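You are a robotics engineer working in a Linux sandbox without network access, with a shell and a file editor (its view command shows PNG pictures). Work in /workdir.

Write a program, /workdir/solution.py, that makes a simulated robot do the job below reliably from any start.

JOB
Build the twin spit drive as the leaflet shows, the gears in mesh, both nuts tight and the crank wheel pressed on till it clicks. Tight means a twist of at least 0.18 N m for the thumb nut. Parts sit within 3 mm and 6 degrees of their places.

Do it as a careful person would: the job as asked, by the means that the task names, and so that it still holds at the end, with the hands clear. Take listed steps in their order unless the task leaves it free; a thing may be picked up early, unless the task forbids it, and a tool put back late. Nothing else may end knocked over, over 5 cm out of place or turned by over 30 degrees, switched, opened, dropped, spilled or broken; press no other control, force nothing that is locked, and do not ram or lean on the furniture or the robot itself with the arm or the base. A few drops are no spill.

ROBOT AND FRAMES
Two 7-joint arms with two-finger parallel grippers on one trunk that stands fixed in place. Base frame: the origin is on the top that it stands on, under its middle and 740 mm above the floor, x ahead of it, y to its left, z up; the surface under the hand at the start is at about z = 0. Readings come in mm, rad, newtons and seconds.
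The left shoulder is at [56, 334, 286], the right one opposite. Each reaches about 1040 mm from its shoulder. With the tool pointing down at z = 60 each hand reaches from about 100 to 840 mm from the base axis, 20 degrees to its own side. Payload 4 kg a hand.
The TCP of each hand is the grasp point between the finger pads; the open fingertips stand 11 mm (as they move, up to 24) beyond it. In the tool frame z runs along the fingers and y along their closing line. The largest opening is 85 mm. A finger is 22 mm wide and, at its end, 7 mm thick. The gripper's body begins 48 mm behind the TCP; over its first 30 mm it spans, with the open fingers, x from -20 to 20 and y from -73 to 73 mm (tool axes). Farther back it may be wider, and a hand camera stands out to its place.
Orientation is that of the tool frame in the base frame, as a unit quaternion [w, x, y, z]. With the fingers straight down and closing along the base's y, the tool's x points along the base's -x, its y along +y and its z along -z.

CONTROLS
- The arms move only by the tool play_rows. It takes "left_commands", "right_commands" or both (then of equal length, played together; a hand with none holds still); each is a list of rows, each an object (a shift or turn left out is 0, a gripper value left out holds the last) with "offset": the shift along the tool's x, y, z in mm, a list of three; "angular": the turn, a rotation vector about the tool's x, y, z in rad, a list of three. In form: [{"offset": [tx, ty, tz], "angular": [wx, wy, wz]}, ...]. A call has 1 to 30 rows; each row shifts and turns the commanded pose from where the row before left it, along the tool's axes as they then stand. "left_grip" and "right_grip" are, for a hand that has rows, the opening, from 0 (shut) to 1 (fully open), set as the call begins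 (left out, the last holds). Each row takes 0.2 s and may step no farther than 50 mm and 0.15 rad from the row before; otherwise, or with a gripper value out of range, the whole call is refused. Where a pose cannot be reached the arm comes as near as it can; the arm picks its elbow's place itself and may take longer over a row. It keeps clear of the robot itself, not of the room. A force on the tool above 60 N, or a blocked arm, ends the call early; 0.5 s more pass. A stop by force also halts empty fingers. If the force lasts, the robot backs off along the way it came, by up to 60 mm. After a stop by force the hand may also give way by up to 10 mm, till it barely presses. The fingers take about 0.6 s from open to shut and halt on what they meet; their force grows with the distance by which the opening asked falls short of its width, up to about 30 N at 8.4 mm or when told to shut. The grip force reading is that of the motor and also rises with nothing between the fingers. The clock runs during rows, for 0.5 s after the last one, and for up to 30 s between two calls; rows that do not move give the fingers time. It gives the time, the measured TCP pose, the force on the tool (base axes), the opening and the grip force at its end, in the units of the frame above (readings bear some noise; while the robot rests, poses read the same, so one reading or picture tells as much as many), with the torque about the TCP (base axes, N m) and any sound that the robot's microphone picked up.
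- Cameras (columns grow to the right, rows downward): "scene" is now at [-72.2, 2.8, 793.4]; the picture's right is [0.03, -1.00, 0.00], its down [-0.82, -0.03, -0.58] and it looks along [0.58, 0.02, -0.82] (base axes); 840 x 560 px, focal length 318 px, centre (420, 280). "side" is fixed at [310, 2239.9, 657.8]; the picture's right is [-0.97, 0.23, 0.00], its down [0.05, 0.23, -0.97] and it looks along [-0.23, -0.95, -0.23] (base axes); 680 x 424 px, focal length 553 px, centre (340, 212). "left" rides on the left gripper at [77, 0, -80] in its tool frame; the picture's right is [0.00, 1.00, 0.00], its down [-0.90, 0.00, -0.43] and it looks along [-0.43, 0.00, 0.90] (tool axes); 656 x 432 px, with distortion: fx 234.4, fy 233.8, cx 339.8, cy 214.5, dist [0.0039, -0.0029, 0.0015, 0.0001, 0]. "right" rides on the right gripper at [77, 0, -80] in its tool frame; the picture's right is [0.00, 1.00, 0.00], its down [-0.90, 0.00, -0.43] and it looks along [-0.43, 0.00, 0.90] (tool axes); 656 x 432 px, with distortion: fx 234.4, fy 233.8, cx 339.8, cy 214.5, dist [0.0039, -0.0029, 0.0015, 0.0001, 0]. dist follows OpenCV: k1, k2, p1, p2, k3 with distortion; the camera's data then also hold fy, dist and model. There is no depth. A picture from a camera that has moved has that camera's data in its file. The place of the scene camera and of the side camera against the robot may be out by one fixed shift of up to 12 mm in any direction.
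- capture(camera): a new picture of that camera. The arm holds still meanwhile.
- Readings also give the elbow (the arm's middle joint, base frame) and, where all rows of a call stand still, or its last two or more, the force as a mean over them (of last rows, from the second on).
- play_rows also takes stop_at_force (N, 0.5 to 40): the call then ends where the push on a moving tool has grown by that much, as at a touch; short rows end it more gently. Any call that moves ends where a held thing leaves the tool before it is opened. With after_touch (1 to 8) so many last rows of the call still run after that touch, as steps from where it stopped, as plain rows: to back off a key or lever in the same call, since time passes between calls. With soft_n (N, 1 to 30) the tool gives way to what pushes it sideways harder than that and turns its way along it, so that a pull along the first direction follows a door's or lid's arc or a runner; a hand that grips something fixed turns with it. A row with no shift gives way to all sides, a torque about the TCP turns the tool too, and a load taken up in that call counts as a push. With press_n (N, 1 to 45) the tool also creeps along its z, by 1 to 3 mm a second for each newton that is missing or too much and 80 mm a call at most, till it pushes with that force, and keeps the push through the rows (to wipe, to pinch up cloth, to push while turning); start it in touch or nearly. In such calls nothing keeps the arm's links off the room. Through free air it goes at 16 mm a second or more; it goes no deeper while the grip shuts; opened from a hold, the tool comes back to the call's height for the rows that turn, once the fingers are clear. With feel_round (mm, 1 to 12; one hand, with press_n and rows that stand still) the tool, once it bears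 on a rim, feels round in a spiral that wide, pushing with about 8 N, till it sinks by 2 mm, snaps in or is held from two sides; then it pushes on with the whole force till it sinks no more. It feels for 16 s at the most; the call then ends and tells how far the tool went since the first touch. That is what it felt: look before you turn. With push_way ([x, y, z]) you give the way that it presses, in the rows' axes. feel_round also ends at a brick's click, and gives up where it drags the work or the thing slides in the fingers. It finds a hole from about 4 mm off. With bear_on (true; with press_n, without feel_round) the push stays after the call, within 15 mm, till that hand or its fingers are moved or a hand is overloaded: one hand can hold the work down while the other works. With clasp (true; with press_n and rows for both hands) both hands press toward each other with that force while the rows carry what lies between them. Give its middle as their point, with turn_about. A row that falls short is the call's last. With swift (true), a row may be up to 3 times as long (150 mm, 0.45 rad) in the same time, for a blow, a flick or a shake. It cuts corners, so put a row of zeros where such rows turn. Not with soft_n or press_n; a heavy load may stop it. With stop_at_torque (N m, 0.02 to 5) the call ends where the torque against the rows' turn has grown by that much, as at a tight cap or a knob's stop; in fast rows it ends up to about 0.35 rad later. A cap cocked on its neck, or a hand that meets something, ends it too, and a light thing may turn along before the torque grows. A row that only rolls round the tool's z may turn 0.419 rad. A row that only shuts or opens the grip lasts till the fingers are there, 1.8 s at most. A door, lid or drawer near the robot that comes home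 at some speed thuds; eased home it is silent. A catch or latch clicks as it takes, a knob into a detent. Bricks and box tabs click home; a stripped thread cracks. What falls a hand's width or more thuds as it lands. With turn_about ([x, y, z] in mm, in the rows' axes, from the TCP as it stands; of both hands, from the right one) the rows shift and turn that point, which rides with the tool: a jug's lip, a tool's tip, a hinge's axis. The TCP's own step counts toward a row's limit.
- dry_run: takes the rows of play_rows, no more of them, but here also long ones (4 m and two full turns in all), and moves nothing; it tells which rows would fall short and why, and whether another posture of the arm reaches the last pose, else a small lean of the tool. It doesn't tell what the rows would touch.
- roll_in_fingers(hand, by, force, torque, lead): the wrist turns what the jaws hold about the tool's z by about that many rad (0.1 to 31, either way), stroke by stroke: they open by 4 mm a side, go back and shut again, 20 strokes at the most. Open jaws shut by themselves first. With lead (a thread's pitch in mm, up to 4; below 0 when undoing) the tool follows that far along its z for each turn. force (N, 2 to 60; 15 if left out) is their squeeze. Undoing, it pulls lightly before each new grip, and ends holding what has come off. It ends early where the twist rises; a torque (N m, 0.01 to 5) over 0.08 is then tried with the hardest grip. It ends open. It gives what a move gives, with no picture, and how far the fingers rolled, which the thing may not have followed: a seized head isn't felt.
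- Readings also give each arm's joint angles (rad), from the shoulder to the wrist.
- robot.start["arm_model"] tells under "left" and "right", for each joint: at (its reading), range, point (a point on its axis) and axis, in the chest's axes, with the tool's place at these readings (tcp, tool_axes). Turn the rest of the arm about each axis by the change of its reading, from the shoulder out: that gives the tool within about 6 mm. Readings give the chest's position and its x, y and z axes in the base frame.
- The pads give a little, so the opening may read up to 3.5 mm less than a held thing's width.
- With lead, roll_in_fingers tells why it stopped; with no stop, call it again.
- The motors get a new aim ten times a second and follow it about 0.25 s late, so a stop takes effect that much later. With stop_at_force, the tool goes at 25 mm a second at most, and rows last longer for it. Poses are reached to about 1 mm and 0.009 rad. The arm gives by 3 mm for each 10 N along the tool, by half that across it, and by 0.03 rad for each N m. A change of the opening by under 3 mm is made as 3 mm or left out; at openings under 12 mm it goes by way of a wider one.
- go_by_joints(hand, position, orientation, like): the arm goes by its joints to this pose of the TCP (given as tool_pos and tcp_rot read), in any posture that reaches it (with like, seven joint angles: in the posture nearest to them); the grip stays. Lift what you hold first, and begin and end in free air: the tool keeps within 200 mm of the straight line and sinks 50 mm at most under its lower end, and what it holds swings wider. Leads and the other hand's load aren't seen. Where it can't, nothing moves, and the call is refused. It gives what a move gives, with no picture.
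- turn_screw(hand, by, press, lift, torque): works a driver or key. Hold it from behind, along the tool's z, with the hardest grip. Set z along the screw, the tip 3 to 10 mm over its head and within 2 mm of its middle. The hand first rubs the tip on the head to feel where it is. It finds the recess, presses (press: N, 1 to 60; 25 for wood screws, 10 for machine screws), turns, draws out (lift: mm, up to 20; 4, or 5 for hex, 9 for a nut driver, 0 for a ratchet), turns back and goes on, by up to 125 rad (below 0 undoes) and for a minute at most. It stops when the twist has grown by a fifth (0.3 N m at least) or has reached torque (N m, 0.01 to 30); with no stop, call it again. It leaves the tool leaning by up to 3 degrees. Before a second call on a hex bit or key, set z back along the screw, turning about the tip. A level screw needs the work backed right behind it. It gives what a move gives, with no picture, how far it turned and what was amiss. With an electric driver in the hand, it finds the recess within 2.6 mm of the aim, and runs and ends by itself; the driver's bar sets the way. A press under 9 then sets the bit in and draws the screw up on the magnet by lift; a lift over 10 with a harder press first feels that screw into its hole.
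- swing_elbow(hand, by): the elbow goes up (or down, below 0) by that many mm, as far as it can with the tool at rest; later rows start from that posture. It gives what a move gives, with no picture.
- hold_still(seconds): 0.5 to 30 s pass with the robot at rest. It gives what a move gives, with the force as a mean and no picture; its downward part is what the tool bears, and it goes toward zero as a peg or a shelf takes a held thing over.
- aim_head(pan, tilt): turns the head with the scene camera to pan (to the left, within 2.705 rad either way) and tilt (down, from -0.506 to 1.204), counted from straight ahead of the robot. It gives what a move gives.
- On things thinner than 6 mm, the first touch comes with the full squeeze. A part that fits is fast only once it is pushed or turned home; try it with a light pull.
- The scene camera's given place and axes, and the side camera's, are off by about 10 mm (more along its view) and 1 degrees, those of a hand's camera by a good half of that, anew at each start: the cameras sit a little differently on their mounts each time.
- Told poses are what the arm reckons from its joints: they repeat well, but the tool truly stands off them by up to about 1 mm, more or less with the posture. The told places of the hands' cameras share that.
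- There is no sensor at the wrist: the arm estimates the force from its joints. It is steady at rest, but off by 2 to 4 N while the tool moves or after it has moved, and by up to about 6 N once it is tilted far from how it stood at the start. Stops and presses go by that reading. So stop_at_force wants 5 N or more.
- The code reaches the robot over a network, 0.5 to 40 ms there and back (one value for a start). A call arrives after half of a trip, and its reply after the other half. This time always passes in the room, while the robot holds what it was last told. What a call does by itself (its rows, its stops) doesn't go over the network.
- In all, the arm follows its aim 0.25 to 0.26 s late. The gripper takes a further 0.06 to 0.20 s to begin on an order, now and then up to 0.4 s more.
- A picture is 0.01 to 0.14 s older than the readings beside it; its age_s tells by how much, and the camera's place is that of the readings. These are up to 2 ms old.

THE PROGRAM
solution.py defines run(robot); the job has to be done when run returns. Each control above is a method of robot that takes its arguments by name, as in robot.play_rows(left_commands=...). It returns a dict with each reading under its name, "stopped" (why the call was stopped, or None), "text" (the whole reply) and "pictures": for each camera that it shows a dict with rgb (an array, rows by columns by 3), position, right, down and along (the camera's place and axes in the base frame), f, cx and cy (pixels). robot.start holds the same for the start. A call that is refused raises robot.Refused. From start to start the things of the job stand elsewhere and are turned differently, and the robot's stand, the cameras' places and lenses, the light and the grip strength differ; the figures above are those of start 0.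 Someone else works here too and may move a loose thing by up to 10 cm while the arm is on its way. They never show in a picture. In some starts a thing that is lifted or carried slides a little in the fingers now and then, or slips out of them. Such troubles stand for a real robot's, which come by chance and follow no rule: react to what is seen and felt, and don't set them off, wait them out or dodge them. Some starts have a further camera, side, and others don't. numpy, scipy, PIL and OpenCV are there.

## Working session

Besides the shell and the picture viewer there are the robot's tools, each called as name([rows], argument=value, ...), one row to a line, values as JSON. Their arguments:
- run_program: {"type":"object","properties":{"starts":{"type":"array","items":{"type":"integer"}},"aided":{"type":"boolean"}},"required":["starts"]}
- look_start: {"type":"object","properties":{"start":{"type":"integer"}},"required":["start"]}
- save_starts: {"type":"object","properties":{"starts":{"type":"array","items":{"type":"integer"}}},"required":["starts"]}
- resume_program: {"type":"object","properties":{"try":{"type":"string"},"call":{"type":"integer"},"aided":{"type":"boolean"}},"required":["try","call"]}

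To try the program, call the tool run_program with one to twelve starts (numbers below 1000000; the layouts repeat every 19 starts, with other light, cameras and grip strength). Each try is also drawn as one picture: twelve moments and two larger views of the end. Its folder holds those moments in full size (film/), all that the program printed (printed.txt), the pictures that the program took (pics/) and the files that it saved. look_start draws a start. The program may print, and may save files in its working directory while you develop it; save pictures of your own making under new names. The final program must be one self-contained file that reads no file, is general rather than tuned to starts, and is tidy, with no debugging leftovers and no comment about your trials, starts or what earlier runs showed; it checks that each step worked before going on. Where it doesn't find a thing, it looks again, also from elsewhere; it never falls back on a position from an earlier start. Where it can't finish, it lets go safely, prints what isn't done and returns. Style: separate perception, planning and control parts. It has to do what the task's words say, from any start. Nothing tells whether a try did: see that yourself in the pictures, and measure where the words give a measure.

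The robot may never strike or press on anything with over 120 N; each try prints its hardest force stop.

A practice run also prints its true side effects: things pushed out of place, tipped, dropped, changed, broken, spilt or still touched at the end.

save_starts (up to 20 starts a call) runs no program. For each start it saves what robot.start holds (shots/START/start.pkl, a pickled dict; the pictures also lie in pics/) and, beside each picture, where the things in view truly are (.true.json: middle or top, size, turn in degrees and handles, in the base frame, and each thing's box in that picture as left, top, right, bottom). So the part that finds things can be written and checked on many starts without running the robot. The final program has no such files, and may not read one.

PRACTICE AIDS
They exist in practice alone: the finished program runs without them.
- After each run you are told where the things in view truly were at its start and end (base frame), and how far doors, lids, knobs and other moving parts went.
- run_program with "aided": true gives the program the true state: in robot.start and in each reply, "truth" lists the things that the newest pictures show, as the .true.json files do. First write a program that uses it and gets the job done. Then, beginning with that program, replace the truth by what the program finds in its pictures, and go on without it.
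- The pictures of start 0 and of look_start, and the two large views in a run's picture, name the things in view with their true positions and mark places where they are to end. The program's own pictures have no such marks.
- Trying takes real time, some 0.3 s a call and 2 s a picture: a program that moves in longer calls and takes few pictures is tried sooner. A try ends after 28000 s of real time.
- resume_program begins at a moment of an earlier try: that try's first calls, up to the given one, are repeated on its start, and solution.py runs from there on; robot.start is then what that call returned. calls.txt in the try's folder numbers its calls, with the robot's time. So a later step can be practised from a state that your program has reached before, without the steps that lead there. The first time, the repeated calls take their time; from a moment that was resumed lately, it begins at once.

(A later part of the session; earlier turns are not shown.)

```bash
cd /workdir; cat src/30_table.py src/40_kinematics.py
```

```text
# ======================================================================================
# Perception: finding and following the loose parts
# ======================================================================================

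CLUTTER_TOP = 70.0      # nothing loose on the table but the leaflet stands higher
LIKELY = 0.17           # the least likeness at which a part counts as found
STILL_THERE = 0.1       # the least at which it counts as seen where it is expected


class Heights:
    """How high the things on the table stand, for each square millimetre. Away from them, clutter is assumed."""
    CORNER, SIZE = np.array([-400, -1000]), (1700, 2000)

    def __init__(self, things, leaflet, work_area):
        self.top, self.grown = np.full(self.SIZE, LEAFLET_SHEET[2, 2], np.float32), {}
        if leaflet is None:
            return
        self.top[:] = CLUTTER_TOP
        steps = [leaflet(box_corners(front - [10, 10, 0], [220, 106, front[2] + 10]))
                 for front in np.linspace(LEAFLET_SHEET[0], LEAFLET_SHEET[3], 28)]
        solids = [work_area * [1, 1, 0]] + steps + [solid for thing in things for solid in thing.solids]
        for corners in sorted(solids, key=lambda c: c[:, 2].max()):
            outline = np.round((corners[:, :2] - self.CORNER)[:, ::-1] * 16).astype(np.int32)
            cv2.fillConvexPoly(self.top, cv2.convexHull(outline), float(corners[:, 2].max()), shift=4)

    def under(self, points, margin):
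        """The greatest height within a margin round each point."""
        if margin not in self.grown:
            disc = cv2.getStructuringElement(cv2.MORPH_ELLIPSE, (2 * margin + 1,) * 2)
            self.grown[margin] = cv2.dilate(self.top, disc)
        cells = np.clip(np.round(points[..., :2] - self.CORNER).astype(int), 0, np.array(self.SIZE) - 1)
        return self.grown[margin][cells[..., 0], cells[..., 1]]

    def room(self, points, margin):
        """How far each set of points stays above the things."""
        return (points[..., 2] - self.under(points, margin)).min(-1)


def leans(*tilts):
    """Rotations that tip the z axis by these many degrees to all sides."""
    return [turn(heading(side) * np.radians(tilt)) for tilt in tilts
            for side in np.linspace(0, 2 * np.pi, 1 + int(25 * np.sin(np.radians(tilt))), endpoint=False)]


def likely_leans(kind, start, tumbled):
    """Groups of the ways in which a part may lean from an upright pose, the likeliest first."""
    if kind is BRIDGE:
        tilts = ((0.2, 0.4) + (0.6, 0.9, 1.2, 1.57) * tumbled, (0.05, 0.1, 0.16) + (0.22, 0.3) * tumbled)
        return [leans(0), [turn(start.R[:, i] * a) for i in (0, 1) for tilt in tilts[i] for a in (tilt, -tilt)]]
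    if kind.reversible:
        return [leans(0), leans(90)] + [leans(20, 40, 60, 75)] * tumbled
    return [leans(0), leans(11, 22, 34, 46)] + [leans(60, 75, 90, 105, 120, 135, 150, 165, 180)] * tumbled


def grid_points(xs, ys, zs):
    return np.stack(np.meshgrid(xs, ys, zs), -1).reshape(-1, 3).astype(float)


def rough_poses(views, tints, kind, poses, shifts):
    """Each pose with the shift at which a part's broad edges and its colour suit the views best; the best first.
    The shifts to choose from are the same for all poses, or given for each."""
    found, shape = [], kind.rough if kind is CRANK else kind.shape
    for pose, shifts in zip(poses, np.broadcast_to(shifts, (len(poses), *shifts.shape[-2:]))):
        middle, score = pose(kind.body), np.zeros(len(shifts))
        for view, tint in zip(views, tints):
            _, pixels, _, normals = drawn_edges(view, shape, pose)
            pixels, (nx, ny) = pixels[::1 + len(pixels) // 90], normals[::1 + len(pixels) // 90].T
            moves = (view.project(middle + shifts) - view.project(middle))[:, None]
            weights = np.column_stack([nx * nx - 0.5 * ny * ny, 3 * nx * ny, ny * ny - 0.5 * nx * nx])
            score += np.einsum("spc,pc", sample(view.grain, pixels + moves), weights) / max(len(pixels), 30)
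            inner = view.project(pose(0.85 * kind.rough.corners[::3] + 0.15 * kind.body))
            score += 0.5 * sample(tint, inner + moves).mean(1)
        found.append((score.max(), pose.shifted(shifts[score.argmax()])))
    return [pose for _, pose in sorted(found, key=lambda entry: -entry[0])]


def best_spin(views, kind, pose):
    """The turn about its own axis at which a part's teeth or its knob suit the views best."""
    spins = np.arange(0, kind.period, min(kind.period / 6, 0.15)) if kind.period and kind is not BRIDGE else [0.0]
    return max((pose.spun(wrap(spin, kind.period or 1)) for spin in spins),
               key=lambda p: agreement([match_edges(v, kind.shape, p, 3) for v in views], p, 2.0))


def likeness(views, tints, thing):
    """How well the views bear a part out: the agreement of its edges times how its colours fill its outline."""
    inner, outer = [], []
    for view, tint in zip(views, tints):
        body, near, far = (view.cover(thing.solids, round(mm * view.scale(thing.centre))) & view.clear for mm in (0, 2, 6))
        inner.append(tint[body > 0])
        outer.append(tint[far > near])
    inner, outer = (np.concatenate(values).sum() / max(sum(map(len, values)), 1) for values in (inner, outer))
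    return agreement([match_edges(v, thing.kind.shape, thing.pose, 2) for v in views], thing.pose) * max(inner - outer, 0)


class Table:
    """What is known to stand on the table."""

    def __init__(self):
        self.plate, self.leaflet, self.boards, self.parts = None, None, [], []
        self.last_known = {}

    @property
    def things(self):
        return [self.plate] * (self.plate is not None) + self.boards + self.parts

    def loose(self, kind):
        return [part for part in self.parts if part.kind is kind and not part.fitted]

    def on_spot(self, kind, place):
        """The parts of a kind that stand at a place, or over it."""
        return [part for part in self.parts if part.kind is kind and norm((part.pose.p - place)[:2]) < 12]

    def missing(self, kind):
        return kind.count - sum(part.kind is kind for part in self.parts)

    def spot(self, views):
        """Notes the rough places of the plate, the boards and the leaflet. Returns whether all were seen."""
        plate = spot_plate(views)
        self.boards = [Thing(BRIDGE_BOARD, pose) for pose in spot_boards(views)]
        if plate:
            self.plate, self.leaflet = Thing(PLATE, plate), spot_leaflet(views, plate)
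        return self.leaflet is not None and len(self.boards) == 2

    def forget(self, part):
        self.parts.remove(part)
        self.last_known[part.kind] = part.centre

    def heights(self, without=None):
        area = [thing.corners[::4] + 100 * heading(a) for thing in self.things for a in np.arange(8) * np.pi / 4]
        return Heights([thing for thing in self.things if thing is not without], self.leaflet,
                       np.concatenate(area + [np.zeros((0, 3))]))

    def floors(self, kind, centre, ignore=None):
        """The heights of the level faces that a part near there may rest on."""
        tops = [0.0]
        for thing in self.things:
            for prism in thing.kind.shape.solids if thing is not ignore and thing.pose.tilt < 0.05 else ():
                top = thing.pose(Z * prism.high)[2]
                if prism.radii.max() > 15 and prism.distance(thing.pose.local([*centre[:2], top])) < kind.radius:
                    tops.append(top)
        return [top for top in sorted(tops) if not any(0 < other - top < 2.5 for other in tops)]

    def tint(self, view, kind, ignore=None):
        """How much each pixel looks like that kind of part, rather than like what is known to be there."""
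        colours = view.colours
        blue, green = (view.cover([t.solids[0] for t in things]) for things in (self.boards, [self.plate]))
        ground = np.where(blue, colours["blue"], np.where(green, colours["green"], view.bare_wood))
        suits = kind.suits(view)
        if ignore is None:
            known = [solid for part in self.parts for solid in part.solids] + [self.leaflet(LEAFLET_SHEET)]
            suits = suits * (1 - view.cover(known, 1))
        return (suits * (1 - ground) * view.clear).astype(np.float32)

    def misfit(self, part):
        """How far a part would hover over what is known to be there, or be sunk into it."""
        corners = part.corners
        return abs(min([corners[:, 2].min()] + [t.distance(corners).min() for t in self.things if t is not part]))

    def find(self, views, kind, area, tumbled=False):
        """Adds the missing parts of a kind that the views show within the outline of some points."""
        while self.missing(kind):
            tints, ground = [self.tint(view, kind) for view in views], Heights(self.things, self.leaflet, area)
            found = [self._identify(views, tints, ground, kind, start, tumbled)
                     for start in self._spot(views, tints, ground, kind, area)]
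            before = len(self.parts)
            for score, part in sorted(found, key=lambda entry: -entry[0]):
                if score > LIKELY and self.missing(kind) and all(o.distance(part.centre) > 4 for o in self.parts):
                    self.parts.append(part)
            if len(self.parts) == before:
                return

    def review(self, views, area):
        """Looks anew for the loose parts in an area that the views don't bear out. One that isn't found keeps its place."""
        for part in [part for part in self.parts if not part.fitted]:
            near = [view for view in views if view.shows(part.corners).all() and view.scale(part.centre) > 0.6]
            if near and likeness(near, [self.tint(view, part.kind, part) for view in near], part) < STILL_THERE:
                self.parts.remove(part)
                count = len(self.parts)
                self.find(views, part.kind, area, tumbled=True)
                self.parts += [part] * (len(self.parts) == count)

    def _spot(self, views, tints, ground, kind, area):
        """Rough poses of patches with a part's colours and size."""
        paint = dict(zip(views, tints)).get
        grid = TopMap(area.min(0)[:2], area.max(0)[:2], 4 if kind is BRIDGE else 2, 0)
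        level = cv2.GaussianBlur(ground.under(grid.points, 0), (0, 0), 5)
        grid.points[..., 2] = level + (20 if kind is BRIDGE else kind.body[2])
        layer = grid.blend(views, paint) * grid.within(area)
        if kind is BRIDGE:
            return [pose for pose, _ in grid.rectangles(layer, -layer, (276, 42), 1)]
        reach = 1.2 * kind.radius + 8
        away = norm(np.stack(np.meshgrid(*[np.arange(-(reach // 2), reach // 2 + 1) * 2] * 2), -1))
        disc, ring = away < 0.85 * kind.radius, (away > reach - 5) & (away < reach)
        scores, found = cv2.filter2D(layer, -1, (disc / disc.sum() - 0.6 * ring / ring.sum()).astype(np.float32)), []
        while len(found) <= self.missing(kind) and scores.max() > 0.15:
            found.append(Pose(grid.points[np.unravel_index(scores.argmax(), scores.shape)]))
            scores[norm((grid.points - found[-1].p)[..., :2]) < kind.radius + 6] = 0
        return found

    def _identify(self, views, tints, ground, kind, start, tumbled):
        """The part of that kind that suits the views best near a rough pose, with its likeness.
        It is tried on each level face there, and sunk from above onto whatever stands there."""
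        views, tints = zip(*[(v, t) for v, t in zip(views, tints) if v.shows(start.p)] or zip(views, tints))
        level = grid_points(*[np.arange(-10, 11, 2)] * 2, 0)
        floors = [level + Z * floor for floor in self.floors(kind, start.p)]
        spins = np.arange(3) * kind.period / 3 if kind.teeth else (-0.03, 0, 0.03) if kind is BRIDGE else (0,)
        fits = []
        for rank, turns in enumerate(likely_leans(kind, start, tumbled)):
            poses = [Pose(start.p - R @ kind.body, R @ start.R).spun(spin) for R in turns for spin in spins]
            poses = [pose.raised(-pose(kind.shape.corners)[:, 2].min()) for pose in poses]
            searches = [(np.concatenate(floors), 3)] if rank else [(shifts, 1) for shifts in floors]
            if tumbled:
                sunk = [level - Z * ground.room(pose(kind.shape.corners[::3]) + level[:, None], 0)[:, None] for pose in poses]
                searches.append((np.array(sunk), 2))
            for pose in (p for shifts, count in searches for p in rough_poses(views, tints, kind, poses, shifts)[:count]):
                part = self._settled(views, kind, pose)
                score = likeness(views, tints, part)
                fits.append((score * (1 - 0.12 * (part.pose.tilt > 0.1) - 0.3 * ramp(self.misfit(part), 2.5, 6)), score, part))
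            if max(fit[0] for fit in fits) > 0.42:
                break
        return max(fits, key=lambda fit: fit[0])[1:]

    def _settled(self, views, kind, pose):
        """A part fitted to the views from a rough pose."""
        give = np.array([2, 2, 1, 0.1, 0.1, 0.1]) * (1 if pose.tilt > 0.01 else np.array([1, 1, 0, 0, 0, 1]))
        if kind is CRANK:
            pose = best_spin(views, kind, fit_shape(views, kind.rough, pose, give * [1, 1, 1, 1, 1, 0], (3, 2))[0])
        if pose.tilt > 0.01:
            pose = fit_shape(views, kind.shape, pose, give)[0]
        return Thing(kind, self._at_rest(views, Thing(kind, pose)))

    def _at_rest(self, views, part):
        """A part's pose, fitted again as it has to lie: on a level face, and upright or on its side if nearly so."""
        kind, pose, centre = part.kind, part.pose, part.centre
        posed = [axis for axis in (Z, -Z, unit(pose.axis * [1, 1, 0])) if axis @ pose.axis > np.cos(2 / kind.radius ** 0.95)]
        if posed:
            R = turn_onto(pose.axis, posed[0]) @ pose.R
            pose = Pose(centre - R @ kind.body, R)
        lowest = pose(kind.shape.corners)[:, 2].min()
        drop = min((floor - lowest for floor in self.floors(kind, centre, part)), key=abs)
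        rests, tilt = abs(drop) < 3.5, 0.0 if posed else 0.05
        return fit_shape(views, kind.shape, pose.raised(drop * rests), [2, 2, 0 if rests else 1.5, tilt, tilt, 0.1],
                         about=Pose(centre))[0]

    def follow(self, view, part):
        """Fits a known loose part to a new view. Returns its likeness, and keeps the old pose if that is poor."""
        known, tint = part.pose, self.tint(view, part.kind, ignore=part)
        part.pose = rough_poses([view], [tint], part.kind, [known], grid_points(*[np.arange(-4, 5)] * 2, 0))[0]
        if known.tilt > 0.01:
            part.pose = fit_shape([view], part.kind.shape, part.pose, [1, 1, 1, 0.04, 0.04, 0.1])[0]
        part.pose = self._at_rest([view], part)
        score = likeness([view], [tint], part)
        if score < STILL_THERE:
            part.pose = known
        return score

    def follow_plate(self, view, held=()):
        """The plate's pose as a view shows it, which takes out the small error of the arm that holds the camera."""
        pose, score = fit_shape([view.behind(self.parts + list(held))], PLATE.shape, self.plate.pose,
                                [1, 1, 0.7, 0, 0, 0.006], (4, 3, 2, 2))
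        return pose if score > 0.2 else self.plate.pose

    def follow_teeth(self, view, held):
        """Brings the turn of the fitted gears up to date."""
        for gear in [part for part in self.parts if part.fitted and part.kind.teeth]:
            views = [view.behind([held] + [part for part in self.parts if part is not gear and part.fitted])]
            start = best_spin(views, gear.kind, gear.pose)
            pose, score = fit_shape(views, gear.kind.shape, start, [0.7, 0.7, 0, 0, 0, 0.1])
            if score > 0.25:
                gear.pose = gear.pose.spun_like(pose)

    def on_post(self, view, kind, home, highest):
        """The part that a view shows on a pin, stud or shaft, up to some way above its home, and its likeness."""
        tint = self.tint(view, kind, ignore=kind)
        poses = [home.raised(rise) for rise in np.arange(0, highest + 2, 2)]
        parts = [Thing(kind, fit_shape([view], kind.shape, best_spin([view], kind, pose), [0.4, 0.4, 2, 0.02, 0.02, 0.1])[0])
                 for pose in [home] + rough_poses([view], [tint], kind, poses, np.zeros((1, 3)))[:2]]
        return max(((part, likeness([view], [tint], part)) for part in parts), key=lambda entry: entry[1])


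def squared_up(kind, held, width):
    """How a part sits once the pads have closed on it: midway between them and parallel to their faces."""
    level = np.clip(held.local([0, 0, fingertip(width) - 5])[2], 0, kind.height)
    R = turn_onto(held.axis, held.axis * [1, 0, 1]) @ held.R
    if kind is BRIDGE:
        R = turn_onto(R[:, 1], Y * np.sign(R[1, 1])) @ R
    return Pose(held(Z * level) * [1, 0, 1] - R[:, 2] * level, R)


def find_in_hand(view, kind, held, width):
    """Where a part sits in the fingers: as it sat before, or slid, or slid and swung. Returns that with its agreement."""
    tool, tint = view.tool, kind.suits(view).astype(np.float32)
    pivot, held = Pose([0, 0, fingertip(width) - 6]), squared_up(kind, held, width)
    slides = grid_points(np.arange(-12, 13), 0, np.arange(-6, 23)) @ tool.R.T
    before, *swung = [tool @ pivot.nudged([0, 0, 0, 0, step * min(0.1, 4 / kind.radius), 0]) @ pivot.inverse() @ held
                      for step in (0, 1, -1, 2, -2, 3, -3, 4, -4)]
    starts = [before] + rough_poses([view], [tint], kind, [before], slides) + rough_poses([view], [tint], kind, swung, slides)[:2]
    give = [2, 0.4, 2, 0.01, min(0.06, 3 / kind.radius), 0.01 if kind is BRIDGE else 0.1 * bool(kind.period)]
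    fits = []
    for start, doubt in zip(starts, (0.0, 0.1, 0.2, 0.2)):
        start = best_spin([view], kind, start) if kind.teeth else start
        axes = np.column_stack([np.cross(tool.R[:, 1], start.axis), tool.R[:, 1], start.axis])
        pose, score = fit_shape([view], kind.shape, start, give, (4, 3, 2, 2), Pose(start(kind.body), axes))
        explained = (score - 0.15) * len(drawn_edges(view, kind.shape, pose)[0])
        slid = norm(pose.spun_like(before)(kind.shape.corners) - before(kind.shape.corners)).max()
        clash = min(0.0, kind.shape.distance(pose.local(tool(finger_points(round(width + 4))))).min())
        fits.append((explained * np.exp(-doubt - (slid / 14) ** 2 - (clash / 4) ** 2), tool.inverse() @ pose, score))
    return max(fits, key=lambda fit: fit[0])[1:]


# ======================================================================================
# Planning: the arms' postures, and the room that they need
# ======================================================================================

class ArmModel:
    """Forward and inverse kinematics of one arm, for many postures at once."""

    def __init__(self, model, chest):
        points = chest(np.array(model["point"] + [model["tcp"]]))
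        axes = unit(np.array(model["axis"]) @ chest.R.T)
        tool = chest.R @ np.array(model["tool_axes"]).T
        for i, angle in enumerate(model["at"]):
            back = turn(-axes[i] * angle)
            points[i + 1:] = (points[i + 1:] - points[i]) @ back.T + points[i]
            axes[i + 1:] = axes[i + 1:] @ back.T
            tool = back @ tool
        self.points, self.axes, self.tool = points, axes, turn(turn_vector(tool))
        self.low, self.high = np.array(model["range"]).T
        self.signs = np.sign(axes[:, 1] + axes[:, 2])
        self.shoulder = np.array([*points[0, :2], points[1, 2]])
        self.upper, self.fore, self.hand = np.diff(points[[1, 3, 5, 7], 2])

    def forward(self, q):
        """The joints' points with the TCP last, the joints' axes, and the tool's axes."""
        q = np.atleast_2d(q)
        R = np.broadcast_to(np.eye(3), (len(q), 3, 3))
        points, axes = [np.broadcast_to(self.points[0], (len(q), 3))], []
        for i in range(7):
            axes.append(R @ self.axes[i])
            R = R @ turn(q[:, i, None] * self.axes[i])
            points.append(points[-1] + R @ (self.points[i + 1] - self.points[i]))
        return np.stack(points, 1), np.stack(axes, 1), R @ self.tool

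    def pose(self, q):
        points, _, R = self.forward(q)
        return Pose(points[0, 7], R[0])

    def settle(self, q, p, R, rounds=6):
        """The postures nearest to q that put the tool at p, R, and which of them do so within range."""
        q = np.array(q, float)
        for left in range(rounds, -1, -1):
            points, axes, tool = self.forward(q)
            error = np.concatenate([(p - points[:, 7]) / 300, turn_vector(R @ tool.transpose(0, 2, 1))], 1)
            if not left:
                return q, (norm(error) < 0.004) & (self.margin(q) > 0)
            J = np.concatenate([np.cross(axes, points[:, 7:] - points[:, :7]) / 300, axes], 2)
            step = (J @ np.linalg.solve(J.transpose(0, 2, 1) @ J + 1e-4 * np.eye(6), error[..., None]))[..., 0]
            q += step / np.maximum(1, np.abs(step).max(1, keepdims=True) / 0.4)

    def margin(self, q):
        return np.minimum(q - self.low, self.high - q).min(-1)

    def room_to_spin(self, q):
        """How far the last joint can turn the tool forward about its z."""
        return self.high[6] - q[6] if self.axes[6] @ self.tool[:, 2] > 0 else q[6] - self.low[6]

    def postures(self, p, R, swivels):
        """All postures for the tool poses p, R with the elbow swung by the swivels from its highest place.
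        Returns them with the number of the pose that each belongs to."""
        which = np.repeat(np.arange(len(p)), len(swivels))
        swivel = np.tile(swivels, len(p))[:, None]
        line = p[which] - self.hand * R[which][:, :, 2] - self.shoulder
        near = norm(line) < self.upper + self.fore - 2
        which, swivel, line = which[near], swivel[near], line[near]
        if not len(which):
            return np.zeros((0, 7)), which
        span, along = norm(line)[:, None], unit(line)
        foot = np.minimum((self.upper ** 2 - self.fore ** 2 + span ** 2) / (2 * span), self.upper - 0.1)
        side = unit(np.cross(Z, along))
        out = np.cos(swivel) * np.cross(along, side) + np.sin(swivel) * side
        elbow = foot * along + np.sqrt(self.upper ** 2 - foot ** 2) * out
        upper, fore = unit(elbow), unit(line - elbow)
        hinge = unit(np.cross(upper, fore))
        bend = np.arccos(np.clip((upper * fore).sum(1), -1, 1))[:, None]
        shoulder = np.stack([np.cross(hinge, upper), hinge, upper], 2)
        wrist = np.stack([np.cross(hinge, fore), hinge, fore], 1) @ R[which] @ self.tool.T
        q = np.concatenate([np.concatenate([a, bend, b], 1)
                            for a in self._ball_angles(shoulder) for b in self._ball_angles(wrist)])
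        q, which = wrap(q * self.signs), np.tile(which, 4)
        fit = self.margin(q) > -0.05
        if not fit.any():
            return np.zeros((0, 7)), which[fit]
        q, ok = self.settle(q[fit], p[which[fit]], R[which[fit]], 4)
        return q[ok], which[fit][ok]

    @staticmethod
    def _ball_angles(R):
        """Both sets of z-y-z angles of rotations."""
        first = np.arctan2(R[:, 1, 2], R[:, 0, 2])
        middle = np.arccos(np.clip(R[:, 2, 2], -1, 1))
        last = np.arctan2(R[:, 2, 1], -R[:, 2, 0])
        return np.stack([first, middle, last], 1), np.stack([first + np.pi, -middle, last + np.pi], 1)
```

```bash
cd /workdir; cat src/41_room.py src/42_plans.py src/43_steps.py
```

```text
HAND_POINTS = np.concatenate([box_points(low, high, 14) for low, high in (
    ((-20, -64, -78), (20, 64, -50)), ((-38, -42, -160), (38, 42, -78)), ((-44, -44, -330), (44, 44, -160)),
    ((54, -23, -110), (100, 23, -68)), ((-63, -25, -137), (-36, 25, -88)), ((40, -48, -195), (88, 48, -135)))])
HAND_BALLS = np.array([[0, 0, -240, 56], [0, 0, -170, 56], [0, 0, -105, 62], [70, 0, -160, 50], [77, 0, -88, 38],
                       [0, 32, -42, 36], [0, -32, -42, 36], [0, 18, 4, 24], [0, -18, 4, 24]], float)
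BALL_EXCESS = 8.0       # by how much two sets of balls overstate the robot's bulk
HEAD_POST = np.column_stack([np.linspace([-25, 0, 40], [-75, 0, 820], 12), np.full(12, 55)])


def placed(points, p, R):
    """Points of the tool frame, for each of many tool poses."""
    return p[:, None] + points @ R.transpose(0, 2, 1)


def arm_balls(model, q):
    """Balls that cover an arm, as centres with the radius last: those of its base, its links and its hand."""
    points, axes, R = model.forward(q)
    shoulder, elbow, wrist = (points[:, i] for i in (1, 3, 5))
    base = np.linspace(shoulder * [1, 1, 0], shoulder, 5, axis=1)[:, 1:]
    links = np.concatenate([np.linspace(shoulder, elbow, 9, axis=1)[:, 1:], np.linspace(elbow, wrist, 6, axis=1)[:, 1:]], 1)
    bulge = 16 * axes[:, [1] * 4 + [3] * 7 + [5] * 2]
    groups = ((base, [52, 52, 58, 58]), (np.concatenate([links + bulge, links - bulge], 1), 51),
              (placed(HAND_BALLS[:, :3], points[:, 7], R), HAND_BALLS[:, 3]))
    return [np.dstack([centres, np.broadcast_to(radii, centres.shape[:2])]) for centres, radii in groups]


def ball_gaps(balls, others):
    """The least gap between each set of balls and some balls that stand still."""
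    gaps = (cdist(others[:, :3], balls[..., :3].reshape(-1, 3)) - others[:, 3:]).min(0)
    return (gaps.reshape(balls.shape[:2]) - balls[..., 3]).min(1)


class ArmSpace:
    """Where one arm may go while the other stands still."""
    SWIVELS = np.array([0, -0.4, 0.4, -0.9, 0.9])

    def __init__(self, model, joints, other_balls, heights, leaflet, shunned=()):
        """shunned: postures from which the work has gone wrong before."""
        self.model, self.joints, self.heights, self.leaflet = model, np.array(joints, float), heights, leaflet
        self.fixed, self.shunned = np.concatenate([other_balls, HEAD_POST]), shunned

    def arm_room(self, q):
        """How far the arm stays from the leaflet, the table, the rest of the robot and itself."""
        base, links, hand = arm_balls(self.model, q)
        own = np.concatenate([base, links[:, 1:6:2]], 1)
        to_self = (norm(hand[:, :, None, :3] - own[:, None, :, :3]) - hand[..., 3:] - own[:, None, :, 3]).min((1, 2))
        gaps = [np.minimum(ball_gaps(np.concatenate([links, hand], 1), self.fixed), to_self) + BALL_EXCESS,
                links[..., 0].min(1) + 170, (links[..., 2] - links[..., 3]).min(1) - CLUTTER_TOP]
        if self.leaflet is None:
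            outer = np.concatenate([links[:, 2:13], links[:, 15:]], 1)
            gaps.append((outer[..., 2] - outer[..., 3]).min(1) - LEAFLET_SHEET[2, 2])
        else:
            gaps.append((leaflet_distance(self.leaflet, links[..., :3]) - links[..., 3]).min(1))
        return np.min(gaps, 0)

    def travel_room(self, q, carried):
        """The room of the arm, and of the hand and what it carries above all that stands on the table."""
        points, _, R = self.model.forward(q)
        moved = placed(np.concatenate([HAND_POINTS[::3], carried]), points[:, 7], R)
        above = np.minimum(self.heights.room(moved, 22) - 8, moved[..., 2].min(1) - CLUTTER_TOP)
        return np.minimum(self.arm_room(q), above)

    def strain(self, q):
        """How awkward postures are: near a limit, stretched out, low in the elbow or near other things."""
        room, margin = self.arm_room(q), self.model.margin(q)
        cost = (3 * ramp(margin, 0.4, 0.1) + 3 * ramp(np.abs(q[:, 3]), 0.7, 0.2) + 2 * ramp(np.abs(q[:, 5]), 0.4, 0.1)
                + 3 * ramp(room, 45, 8) + (700 - self.model.forward(q)[0][:, 3, 2]) / 250)
        return np.where((room > 8) & (margin > 0.06), cost, np.inf)

    def best_postures(self, p, R, rise):
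        """For tool poses that are reached by a straight move from p + rise: the posture there, and its cost."""
        joints, costs = np.zeros((len(p), 7)), np.full(len(p), np.inf)
        q, which = self.model.postures(p, R, self.SWIVELS)
        if len(q):
            above, ok = self.model.settle(q, (p + rise)[which], R[which], 4)
            change = np.abs(above - self.joints)
            cost = np.maximum(self.strain(q), self.strain(above)) + 0.3 * change.max(1) + 0.15 * change[:, :6].sum(1)
            cost += sum(4 * ramp(np.abs(above - posture).max(1), 0.6, 0.2) for posture in self.shunned)
            cost[~ok | (np.abs(above - q).max(1) > 0.9)] = np.inf
            for i in np.argsort(-cost):
                joints[which[i]], costs[which[i]] = above[i], cost[i]
        return joints, costs

    def route(self, goal, carried, seed=0):
        """Postures that lead to the goal by straight moves of the joints, or None."""
        ends = np.array([self.joints, goal])
        slack = min(0.0, self.travel_room(ends, carried).min() - 1)
        if not seed and self._passable(*ends, carried, slack):
            return [goal]
        points, _, R = self.model.forward(ends)
        nodes, chance = [ends], np.random.default_rng(seed)
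        for lift in (0, 40, 100, 180, 260):
            raised, _ = self.model.settle(ends, points[:, 7] + lift * Z, R)
            nodes.append(np.linspace(*raised, 5)[(lift == 0):5 - (lift == 0)])
        nodes.append(np.concatenate(nodes)[chance.integers(0, 25, 250)] + chance.normal(0, 0.45, (250, 7)))
        nodes = np.concatenate(nodes)
        usable = (self.model.margin(nodes) > 0.08) & (self.travel_room(nodes, carried) > slack)
        usable &= chance.random(len(nodes)) > 0.15 * seed
        usable[:2] = True
        nodes = nodes[usable][:110]
        lengths = np.abs(nodes[:, None] - nodes).max(2) + 0.1 * norm(nodes[:, None] - nodes) + 0.3
        lengths[0, 1] = lengths[1, 0] = 0
        checked = set()
        for _ in range(600):
            before = dijkstra(lengths, indices=1, return_predecessors=True)[1]
            path = [0]
            while path[-1] not in (1, -9999):
                path.append(before[path[-1]])
            if path[-1] != 1:
                return None
            for a, b in itertools.pairwise(path):
                if (a, b) not in checked and not self._passable(nodes[a], nodes[b], carried, slack):
                    lengths[a, b] = lengths[b, a] = 0
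                    break
                checked.add((a, b))
            else:
                return list(nodes[path[1:]])
        return None

    def _passable(self, a, b, carried, slack):
        q = np.linspace(a, b, int(norm(b - a) / 0.07) + 3)
        tcp = self.model.forward(q)[0][:, 7]
        strays = norm(tcp - np.linspace(tcp[0], tcp[-1], len(q))).max() > 160
        sinks = tcp[:, 2].min() < tcp[[0, -1], 2].min() - 35
        return not strays and not sinks and self.travel_room(q, carried).min() > slack


# ======================================================================================
# Planning: grips, places and views
# ======================================================================================

SPINS = np.linspace(0, 2 * np.pi, 24, endpoint=False)
PITCHES = np.radians([0, 12, -12, 24, -24, 36, -36, 45, -45, 55, 65])
STEEP_PITCHES = tuple(np.radians([70, 80, 90, -60, -75]))
CARRY_HEIGHT = 88.0
SHOVE = 40.0


@dataclass(eq=False)
class Grip:
    """A way to hold a part: the tool's pose in the part's frame, before any spin about the part's axis."""
    tool: Pose
    width: float
    cost: float = 0.0

    @property
    def pitch(self):
        return np.pi - self.tool.tilt


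@dataclass
class Approach:
    """A tool pose, and the place and posture from which a straight move leads to it."""
    hand: str
    tool: Pose
    hover: Pose
    joints: np.ndarray
    opening: float
    cost: float
    grip: Grip = None


def unhindered(kind, grips):
    """The grips in which nothing but the pads comes near the part."""
    return [grip for grip in grips if kind.shape.distance(
        grip.tool(np.concatenate([HAND_POINTS, finger_points(round(grip.width + 8))]))).min() > 1.0]


@functools.cache
def fitting_grips(kind):
    """The grips in which a part can be set on its seat. Its axis crosses the pads' ends, or with a steep pitch their sides."""
    found, tip = [], fingertip(kind.width)
    for pitch, (rank, level), side in itertools.product(PITCHES, enumerate(kind.grip_levels), (-6, 0, 4)):
        crossing = level + (11 + side) * abs(np.sin(pitch))
        contact = min(kind.waists[0].high - max(crossing, 0), (11 - side) / max(abs(np.sin(pitch)), 1e-6))
        if contact > 5.5 and abs(pitch) >= (0.3, 0.0, 0.7)[np.sign(side) + 1]:
            R = pointing_down(0.0, pitch)
            found.append(Grip(Pose(Z * crossing - R @ [side * np.sign(pitch), 0, tip], R), kind.width,
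                              1.5 * abs(pitch) + 0.4 * rank + 1.5 * ramp(contact, 11, 5)))
    for pitch, (rank, level) in itertools.product(STEEP_PITCHES * (kind is not BRIDGE), enumerate(kind.grip_levels[:2])):
        R = pointing_down(0.0, pitch)
        found.append(Grip(Pose(Z * level - R @ [-11 * np.sign(pitch), 0, tip - 4], R), kind.width,
                          1.5 * abs(pitch) + 0.4 * rank + 1))
    return unhindered(kind, found)


@functools.cache
def moving_grips(kind):
    """Grips on each of a part's waists from all sides, to move it or turn it over. The bridge is taken off its middle."""
    if kind is BRIDGE:
        return [Grip(grip.tool.shifted(X * along), grip.width, grip.cost + abs(along) / 20)
                for grip in fitting_grips(kind) for along in (0, -40, 40)]
    found = []
    for waist, pitch, side, depth in itertools.product(kind.waists, SPINS, (-10, -5, 0, 5, 10), (1.5, 4.5, 9)):
        R, tip = pointing_down(0.0, pitch), fingertip(waist.width)
        tool = Pose(Z * (waist.low + waist.high) / 2 - R @ [side, 0, tip - depth], R)
        line = tool.local(np.arange(waist.low + 0.25, waist.high, 0.5)[:, None] * Z)
        contact = 0.5 * ((np.abs(line[:, 0]) < 11) & (line[:, 2] < tip)).sum()
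        if contact > 5.5:
            found.append(Grip(tool, waist.width, 2 * ramp(contact, 12, 5) + 0.08 * abs(side) + ramp(depth, 9, 0)))
    return unhindered(kind, found)


def cheapest(approaches):
    return min(filter(None, approaches), key=lambda approach: approach.cost, default=None)


def other(hand):
    return HANDS[1 - HANDS.index(hand)]


def way_out(R):
    """The steepest way up that lies in the plane of the pads, for one or more sets of tool axes."""
    return unit(Z - R[..., 1] * R[..., 2, 1:2])


def wiggle(kind, tool, held, reach):
    """Tool poses that take a held part round two small circles, twist it to and fro, and bring it back."""
    centre = (tool @ held).p
    twist = 0.11 * kind.period * reach if kind.teeth else reach / 110 * (kind is BRIDGE)
    turns = [(reach * heading(angle), turn(Z * twist * np.sin(1.5 * angle))) for angle in np.arange(24) * np.pi / 6]
    return [Pose(centre + shift + R @ (tool.p - centre), R @ tool.R) for shift, R in turns] + [tool] * 4


def stacked(poses):
    return np.array([pose.p for pose in poses]), np.array([pose.R for pose in poses])


class Planner:
    """Chooses hands, grips and views for the table as it is known. One arm works while the other rests."""

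    def __init__(self, models, table, joints):
        """joints(hand) gives an arm's present posture."""
        self.models, self.table, self.joints, self.rests = models, table, joints, {}
        self.shunned = []

    def space(self, hand, heights, other_joints=None):
        balls = arm_balls(self.models[other(hand)], self.rest(other(hand)) if other_joints is None else other_joints)
        return ArmSpace(self.models[hand], self.joints(hand), np.concatenate(balls, 1)[0], heights, self.table.leaflet,
                        [approach.joints for approach in self.shunned if approach.hand == hand])

    def rest(self, hand):
        """A posture high up and out to the arm's own side."""
        if hand not in self.rests:
            model = self.models[hand]
            place = np.array([330, 560 * np.sign(model.shoulder[1]), 370])
            space = ArmSpace(model, self.joints(hand), np.zeros((0, 4)), None, None)
            p, R = stacked([Pose(place, pointing_down(yaw)) for yaw in SPINS])
            joints, costs = space.best_postures(p, R, 0 * p)
            self.rests[hand] = joints[costs.argmin()]
        return self.rests[hand]

    def route(self, hand, goal, carried, seed):
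        return self.space(hand, self.table.heights(), self.joints(other(hand))).route(goal, carried, seed)

    def _rate(self, hand, heights, tools, width, openings, lowest):
        """Approaches for tool poses at which the fingers work at that width and open wider on the way.
        lowest: the height of the lowest point of the fingers or of their load at each pose."""
        p, R = stacked(tools)
        ways = way_out(R)
        costs, chosen = np.full(len(p), np.inf), np.zeros(len(p))
        level = np.flatnonzero(ways[:, 2] > 0.88)
        for extra, opening in zip((0.0, 1.2), openings):
            cost = np.full(len(p), np.inf)
            cost[level] = extra + self._finger_cost(heights, p[level], R[level], ways[level], width, opening)
            costs, chosen = np.minimum(costs, cost), np.where(cost < costs, opening, chosen)
        fit = np.flatnonzero(np.isfinite(costs))
        rise = ways * (np.maximum(CARRY_HEIGHT - lowest, 35) / ways[:, 2].clip(0.5))[:, None]
        for share in (0, 0.5, 1):
            fit = fit[heights.room(placed(HAND_POINTS, p[fit] + share * rise[fit], R[fit]), 10) > 4]
        joints, strain = self.space(hand, heights).best_postures(p[fit], R[fit], rise[fit])
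        approaches = [None] * len(p)
        for i, q, more in zip(fit, joints, strain):
            if np.isfinite(more):
                approaches[i] = Approach(hand, tools[i], tools[i].shifted(rise[i]), q, chosen[i], costs[i] + more)
        return approaches

    @staticmethod
    def _finger_cost(heights, p, R, ways, width, opening):
        points = np.concatenate([finger_points(round(w)) for w in (width, opening)])
        points = placed(points[points[:, 2] > -30], p, R)
        sweeps = (0,) if ways[:, 2].min(initial=1) > 0.999 else (0, 12, 28)
        tight, near, wide = (np.min([heights.room(points + s * ways[:, None], margin) for s in sweeps], 0)
                             for margin in (1, 3, 6))
        return np.where(tight > 1.2, 3.0 * (near < 1.2) + 1.0 * (wide < 1.2), np.inf)

    def _with_grips(self, hand, heights, kind, grips, poses, gaps):
        """For each grip that has one, the best approach to a part in any of the poses.
        gaps: by how much the fingers may stand wider than the part on their way."""
        best, feet = {}, [pose(kind.shape.corners)[:, 2].min() - 4 for pose in poses]
        for width in sorted({grip.width for grip in grips}):
            tries = [(grip, pose @ grip.tool, foot) for grip in grips if grip.width == width for pose, foot in zip(poses, feet)
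                     if pose.R[2] @ grip.tool.axis < -0.33 and abs(pose.R[2] @ grip.tool.R[:, 1]) < 0.47]
            if not tries:
                continue
            tried, tools, lowest = zip(*tries)
            found = self._rate(hand, heights, tools, width, [width + gap for gap in gaps], np.array(lowest))
            for approach, grip in zip(found, tried):
                if approach:
                    approach.grip = grip
                    approach.cost += 1.5 * (np.pi - approach.tool.tilt) + 4 * abs(approach.tool.R[2, 1])
                    best[grip] = cheapest([best.get(grip), approach])
        return best

    def _pickups(self, hand, heights, thing, grips):
        kind = thing.kind
        faces = [thing.pose] + [thing.pose @ kind.flip] * (kind.reversible and thing.pose.tilt > 1.0)
        poses = [pose for face in faces for pose in all_turns(face, np.pi * (kind is BRIDGE))]
        return list(self._with_grips(hand, heights, kind, grips, poses, (18, 10)).values())

    def _onward(self, heights, kind, pickups, goals):
        """The pickup from which a part is best set down in one of the goal poses, at the cost of both, or None."""
        found = []
        for hand in HANDS:
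            own = {pickup.grip: pickup for pickup in pickups if pickup.hand == hand}
            for grip, setdown in self._with_grips(hand, heights, kind, own, goals, (12, 7)).items():
                found.append(replace(own[grip], cost=own[grip].cost + grip.cost + setdown.cost))
        return cheapest(found)

    def place(self, load, held, goals):
        """The best way to set a load, held so, down in one of the goal poses, or None."""
        grip = Grip(held.inverse(), load.width)
        return self._with_grips(load.hand, self.table.heights(), load.kind, [grip], goals, (12, 7)).get(grip)

    def pick(self, thing, seats, instead_of=None):
        """The best grip on a part from which it can be set on one of the seats, or None."""
        heights, best = self.table.heights(instead_of or thing), None
        for flattest, steepest in ((-1.0, 0.01), (0.01, 0.45), (0.45, np.pi)):
            grips = [grip for grip in fitting_grips(thing.kind) if flattest < grip.pitch <= steepest
                     and (best is None or grip.cost + 1.5 * grip.pitch < best.cost)]
            pickups = [pickup for hand in HANDS for pickup in self._pickups(hand, heights, thing, grips)]
            best = cheapest([best, self._onward(heights, thing.kind, pickups, seats)])
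        return best

    def restage(self, thing, seats):
        """A grip on a part, and poses on a free place to leave it in: such that it can be brought to a seat from there,
        or else, for one that lies overturned, less far overturned."""
        kind, heights, pickups = thing.kind, self.table.heights(thing), []
        for hand in HANDS:
            found = sorted(self._pickups(hand, heights, thing, moving_grips(kind)), key=lambda a: a.cost + a.grip.cost)
            alike = Counter()
            for pickup in found:
                key = (pickup.grip.width, *np.round(pickup.grip.tool.axis, 2))
                alike[key] += 1
                pickups += [pickup] * (alike[key] <= 3)
        places = free_places(self.table, kind, thing)[:5] if pickups else []
        for place in places:
            for poses in resting_poses(heights, kind, place):
                approach = self._onward(heights, kind, pickups, poses)
                if approach and self.pick(Thing(kind, poses[0]).righted(), seats, thing):
                    return approach, poses
        for tilt in [np.pi / 2] * (thing.pose.tilt > 1.8) + [thing.pose.tilt] * (thing.pose.tilt > 1.1):
            for place in (place for place in places if norm(place - thing.centre) > 50):
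                poses = tipped(heights, kind, place, (tilt, -tilt), SPINS)
                approach = self._onward(heights, kind, pickups, poses)
                if approach:
                    return approach, poses
        return None, None

    def shove(self, thing):
        """A push with shut fingers that brings a part to where it has more room: the approach and the push, or None."""
        around, corners, found = self.table.heights(thing), thing.corners[::2], []
        for bearing in SPINS:
            way = heading(bearing)
            steps = np.arange(5, SHOVE + 1, 5)[:, None, None] * way
            if around.room(corners + steps, 0).min() < -2.5:
                continue
            crowding = sum(around.room(corners + steps[-1], margin) < -2.5 for margin in (6, 14, 24))
            for quarter, pitch in itertools.product(range(4), (0.0, 0.4)):
                R = pointing_down(bearing + quarter * np.pi / 2, pitch)
                fingers = finger_points(0) @ R.T
                tips = fingers[fingers[:, 2] < fingers[:, 2].min() + 16]
                behind = ((thing.centre - corners) @ way).max() + (tips @ way).max() + 4
                place = thing.centre - behind * way - tips.mean(0)
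                place[2] += 2.5 - around.room(place + fingers + steps - steps[0], 3).min()
                if (place + tips)[:, 2].min() < thing.centre[2] + 2:
                    found.append((Pose(place, R), steps[-1, 0], 3 * crowding + 3 * pitch))
        if not found:
            return None, None
        tools, pushes, costs = zip(*found)
        lowest = np.array([tool.p[2] - 30 for tool in tools])
        plans = [(approach.cost + cost, approach, push) for hand in HANDS for approach, push, cost
                 in zip(self._rate(hand, self.table.heights(), tools, 0, (0,), lowest), pushes, costs) if approach]
        return min(plans, key=lambda plan: plan[0], default=(0, None, None))[1:]

    def touch(self, tools, opening, part):
        """The best of several tool poses for working on a part with empty fingers at that opening, or None."""
        heights = self.table.heights(part)
        lowest = np.array([tool.p[2] - 45 for tool in tools])
        return cheapest(a for hand in HANDS for a in self._rate(hand, heights, tools, opening, (opening,), lowest))

    def look(self, cameras, points, distances, used=()):
        """Where one of the hands' cameras sees most of the points, from another side than the used places.
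        cameras: a view by each of those hands."""
        heights, centre, best = self.table.heights(), (points.min(0) + points.max(0)) / 2, None
        tools, costs = [], []
        for yaw, pitch, aside, far in itertools.product(
                SPINS[::2], (0, 0.3, -0.3, -0.6, 0.6), (0, -0.4, 0.4), distances):
            R = pointing_down(yaw, pitch)
            aim = R @ unit([-0.1, aside, 1])
            tools.append(Pose(centre - far * aim - R @ CAMERA_MOUNT.p, R))
            alike = [ramp(norm(aim - unit(centre - eye)), 0.55, 0.15) for eye in used]
            costs.append(4 * (1 + aim[2]) + 0.5 * abs(pitch) + 2.5 * np.log(far / distances[0]) + 4 * sum(alike))
        p, R = stacked(tools)
        hand_points = placed(np.concatenate([HAND_POINTS[::3], finger_points(85)[::9]]), p, R)
        free = np.flatnonzero((heights.room(hand_points, 22) > 20) & (hand_points[..., 2].min(1) > CARRY_HEIGHT))
        for hand, camera in cameras.items():
            cost = np.array([costs[i] + 20 * (1 - camera.would_show(tools[i], points).mean()) for i in free])
            order = np.argsort(cost)[:200]
            chosen = free[order]
            joints, strain = self.space(hand, heights).best_postures(p[chosen], R[chosen], 0 * p[chosen])
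            for i, q, total in zip(chosen, joints, cost[order] + strain):
                if np.isfinite(total) and (best is None or total < best.cost):
                    best = Approach(hand, tools[i], tools[i], q, 85.0, total)
        return best


# ======================================================================================
# Planning: the leaflet's steps
# ======================================================================================

@dataclass(eq=False)
class Seat:
    """A place on the plate, and the kind of part that goes there."""
    kind: Kind
    spot: tuple
    foot: float             # the height of the part's foot once it is home
    entry: float            # the top of the pin, stud or shaft that it goes onto
    rest: float             # how far above its home it comes to rest, before it is screwed or pressed on


SEATS = [Seat(kind, spot, *heights) for kind, spots, *heights in (
    (DRIVE_GEAR, [DRIVE_PIN], PLATE_TOP + 0.5, PIN_TOP, 0.0),
    (SPIT_GEAR, SPIT_PINS, PLATE_TOP + 0.8, PIN_TOP, 0.0),
    (IDLER, IDLER_PINS, PLATE_TOP, PIN_TOP, 0.0),
    (SLEEVE, STUDS, PLATE_TOP, STUD_TOP, 0.0),
    (BRIDGE, [DRIVE_PIN], 40.3, SHAFT_TOP, 0.0),
    (NUT, STUDS, 48.0, STUD_TOP, 8.0),
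    (CRANK, [DRIVE_PIN], 53.0, SHAFT_TOP, 1.3)) for spot in spots]


def meshed(gear, kind, place):
    """The pose at a place in which a gear of that kind meshes with a given gear."""
    bearing = azimuth(place - gear.pose.p)
    phase = gear.kind.teeth * (bearing - gear.pose.yaw)
    return Pose(place, turn(Z * (bearing + np.pi - (np.pi - phase) / kind.teeth)))


def home_pose(table, seat, plate):
    """A part's pose on its seat, and the turn after which it fits again, which is 0 if any turn does.
    A spit gear is turned so that the idler will find room between its teeth and those of the drive gear."""
    kind, pose = seat.kind, plate @ Pose([*seat.spot, seat.foot])
    if kind not in (SPIT_GEAR, IDLER):
        return pose, np.pi * (kind is BRIDGE)
    gears = [part for part in table.parts if part.fitted and part.kind.teeth]
    if kind is SPIT_GEAR:
        pin = min((plate([*pin, PLATE_TOP]) for pin in IDLER_PINS), key=lambda pin: norm(pin - pose.p))
        gears = [Thing(IDLER, meshed(gear, IDLER, pin)) for gear in gears if gear.kind is DRIVE_GEAR]
    turns = [meshed(gear, kind, pose.p) for gear in gears if 35 < norm(gear.pose.p - pose.p) < 55] or [pose]
    return turns[0].spun(wrap(turns[-1].yaw - turns[0].yaw, kind.period) / 2), kind.period


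def all_turns(pose, period=0.0):
    return [pose.spun(angle) for angle in (np.arange(0, 2 * np.pi - 0.01, period) if period else SPINS)]


def free_places(table, kind, without=None):
    """Bare places between the plate and the boards where a part can be set down and taken again; the nearest first."""
    corners = np.concatenate([thing.corners for thing in [table.plate] + table.boards])
    grid = TopMap(corners.min(0)[:2], corners.max(0)[:2], 10, 0)
    heights, points, places = table.heights(without), grid.points[grid.within(corners) > 0], []
    points[:, 2] = heights.under(points, 0)
    rim = points[:, None] + min(kind.radius + 6, 40) * heading(SPINS)
    level = (heights.under(rim, 0).min(1) == points[:, 2]) & (points[:, 2] <= BOARD_TOP)
    for margin in (40, 28, 18):
        bare = points[level & (heights.under(points, min(round(kind.radius) + margin, 80)) == points[:, 2])]
        for point in sorted(bare, key=lambda point: norm(point - table.plate.pose.p)):
            if all(norm(point - place) > 60 for place in places):
                places.append(point)
    return places


def tipped(heights, kind, place, tilts, yaws):
    """The poses in which a part, tipped by one of the tilts and turned by one of the yaws, has room on a place."""
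    poses = [Pose(-turn(Y * tilt) @ kind.body, turn(Y * tilt)) for tilt in tilts]
    poses = [Pose(place).spun(yaw) @ pose.raised(-pose(kind.shape.corners)[:, 2].min()) for pose in poses for yaw in yaws]
    return [pose for pose in poses if heights.room(pose(kind.shape.corners), 4) > -1]


def resting_poses(heights, kind, place):
    """Groups of poses in which a part may be left at a place: upright; a sleeve also on its side;
    a wheel also leaning to either side, from where it falls back onto its foot."""
    groups = [([0.0], SPINS)]
    if kind is SLEEVE:
        groups += [([np.pi / 2], (yaw, yaw + np.pi)) for yaw in SPINS[:12:3]]
    elif kind is not BRIDGE:
        groups += [((tilt, -tilt), SPINS) for tilt in (0.4, 0.75, 1.0)]
    return filter(None, (tipped(heights, kind, place, *group) for group in groups))
```

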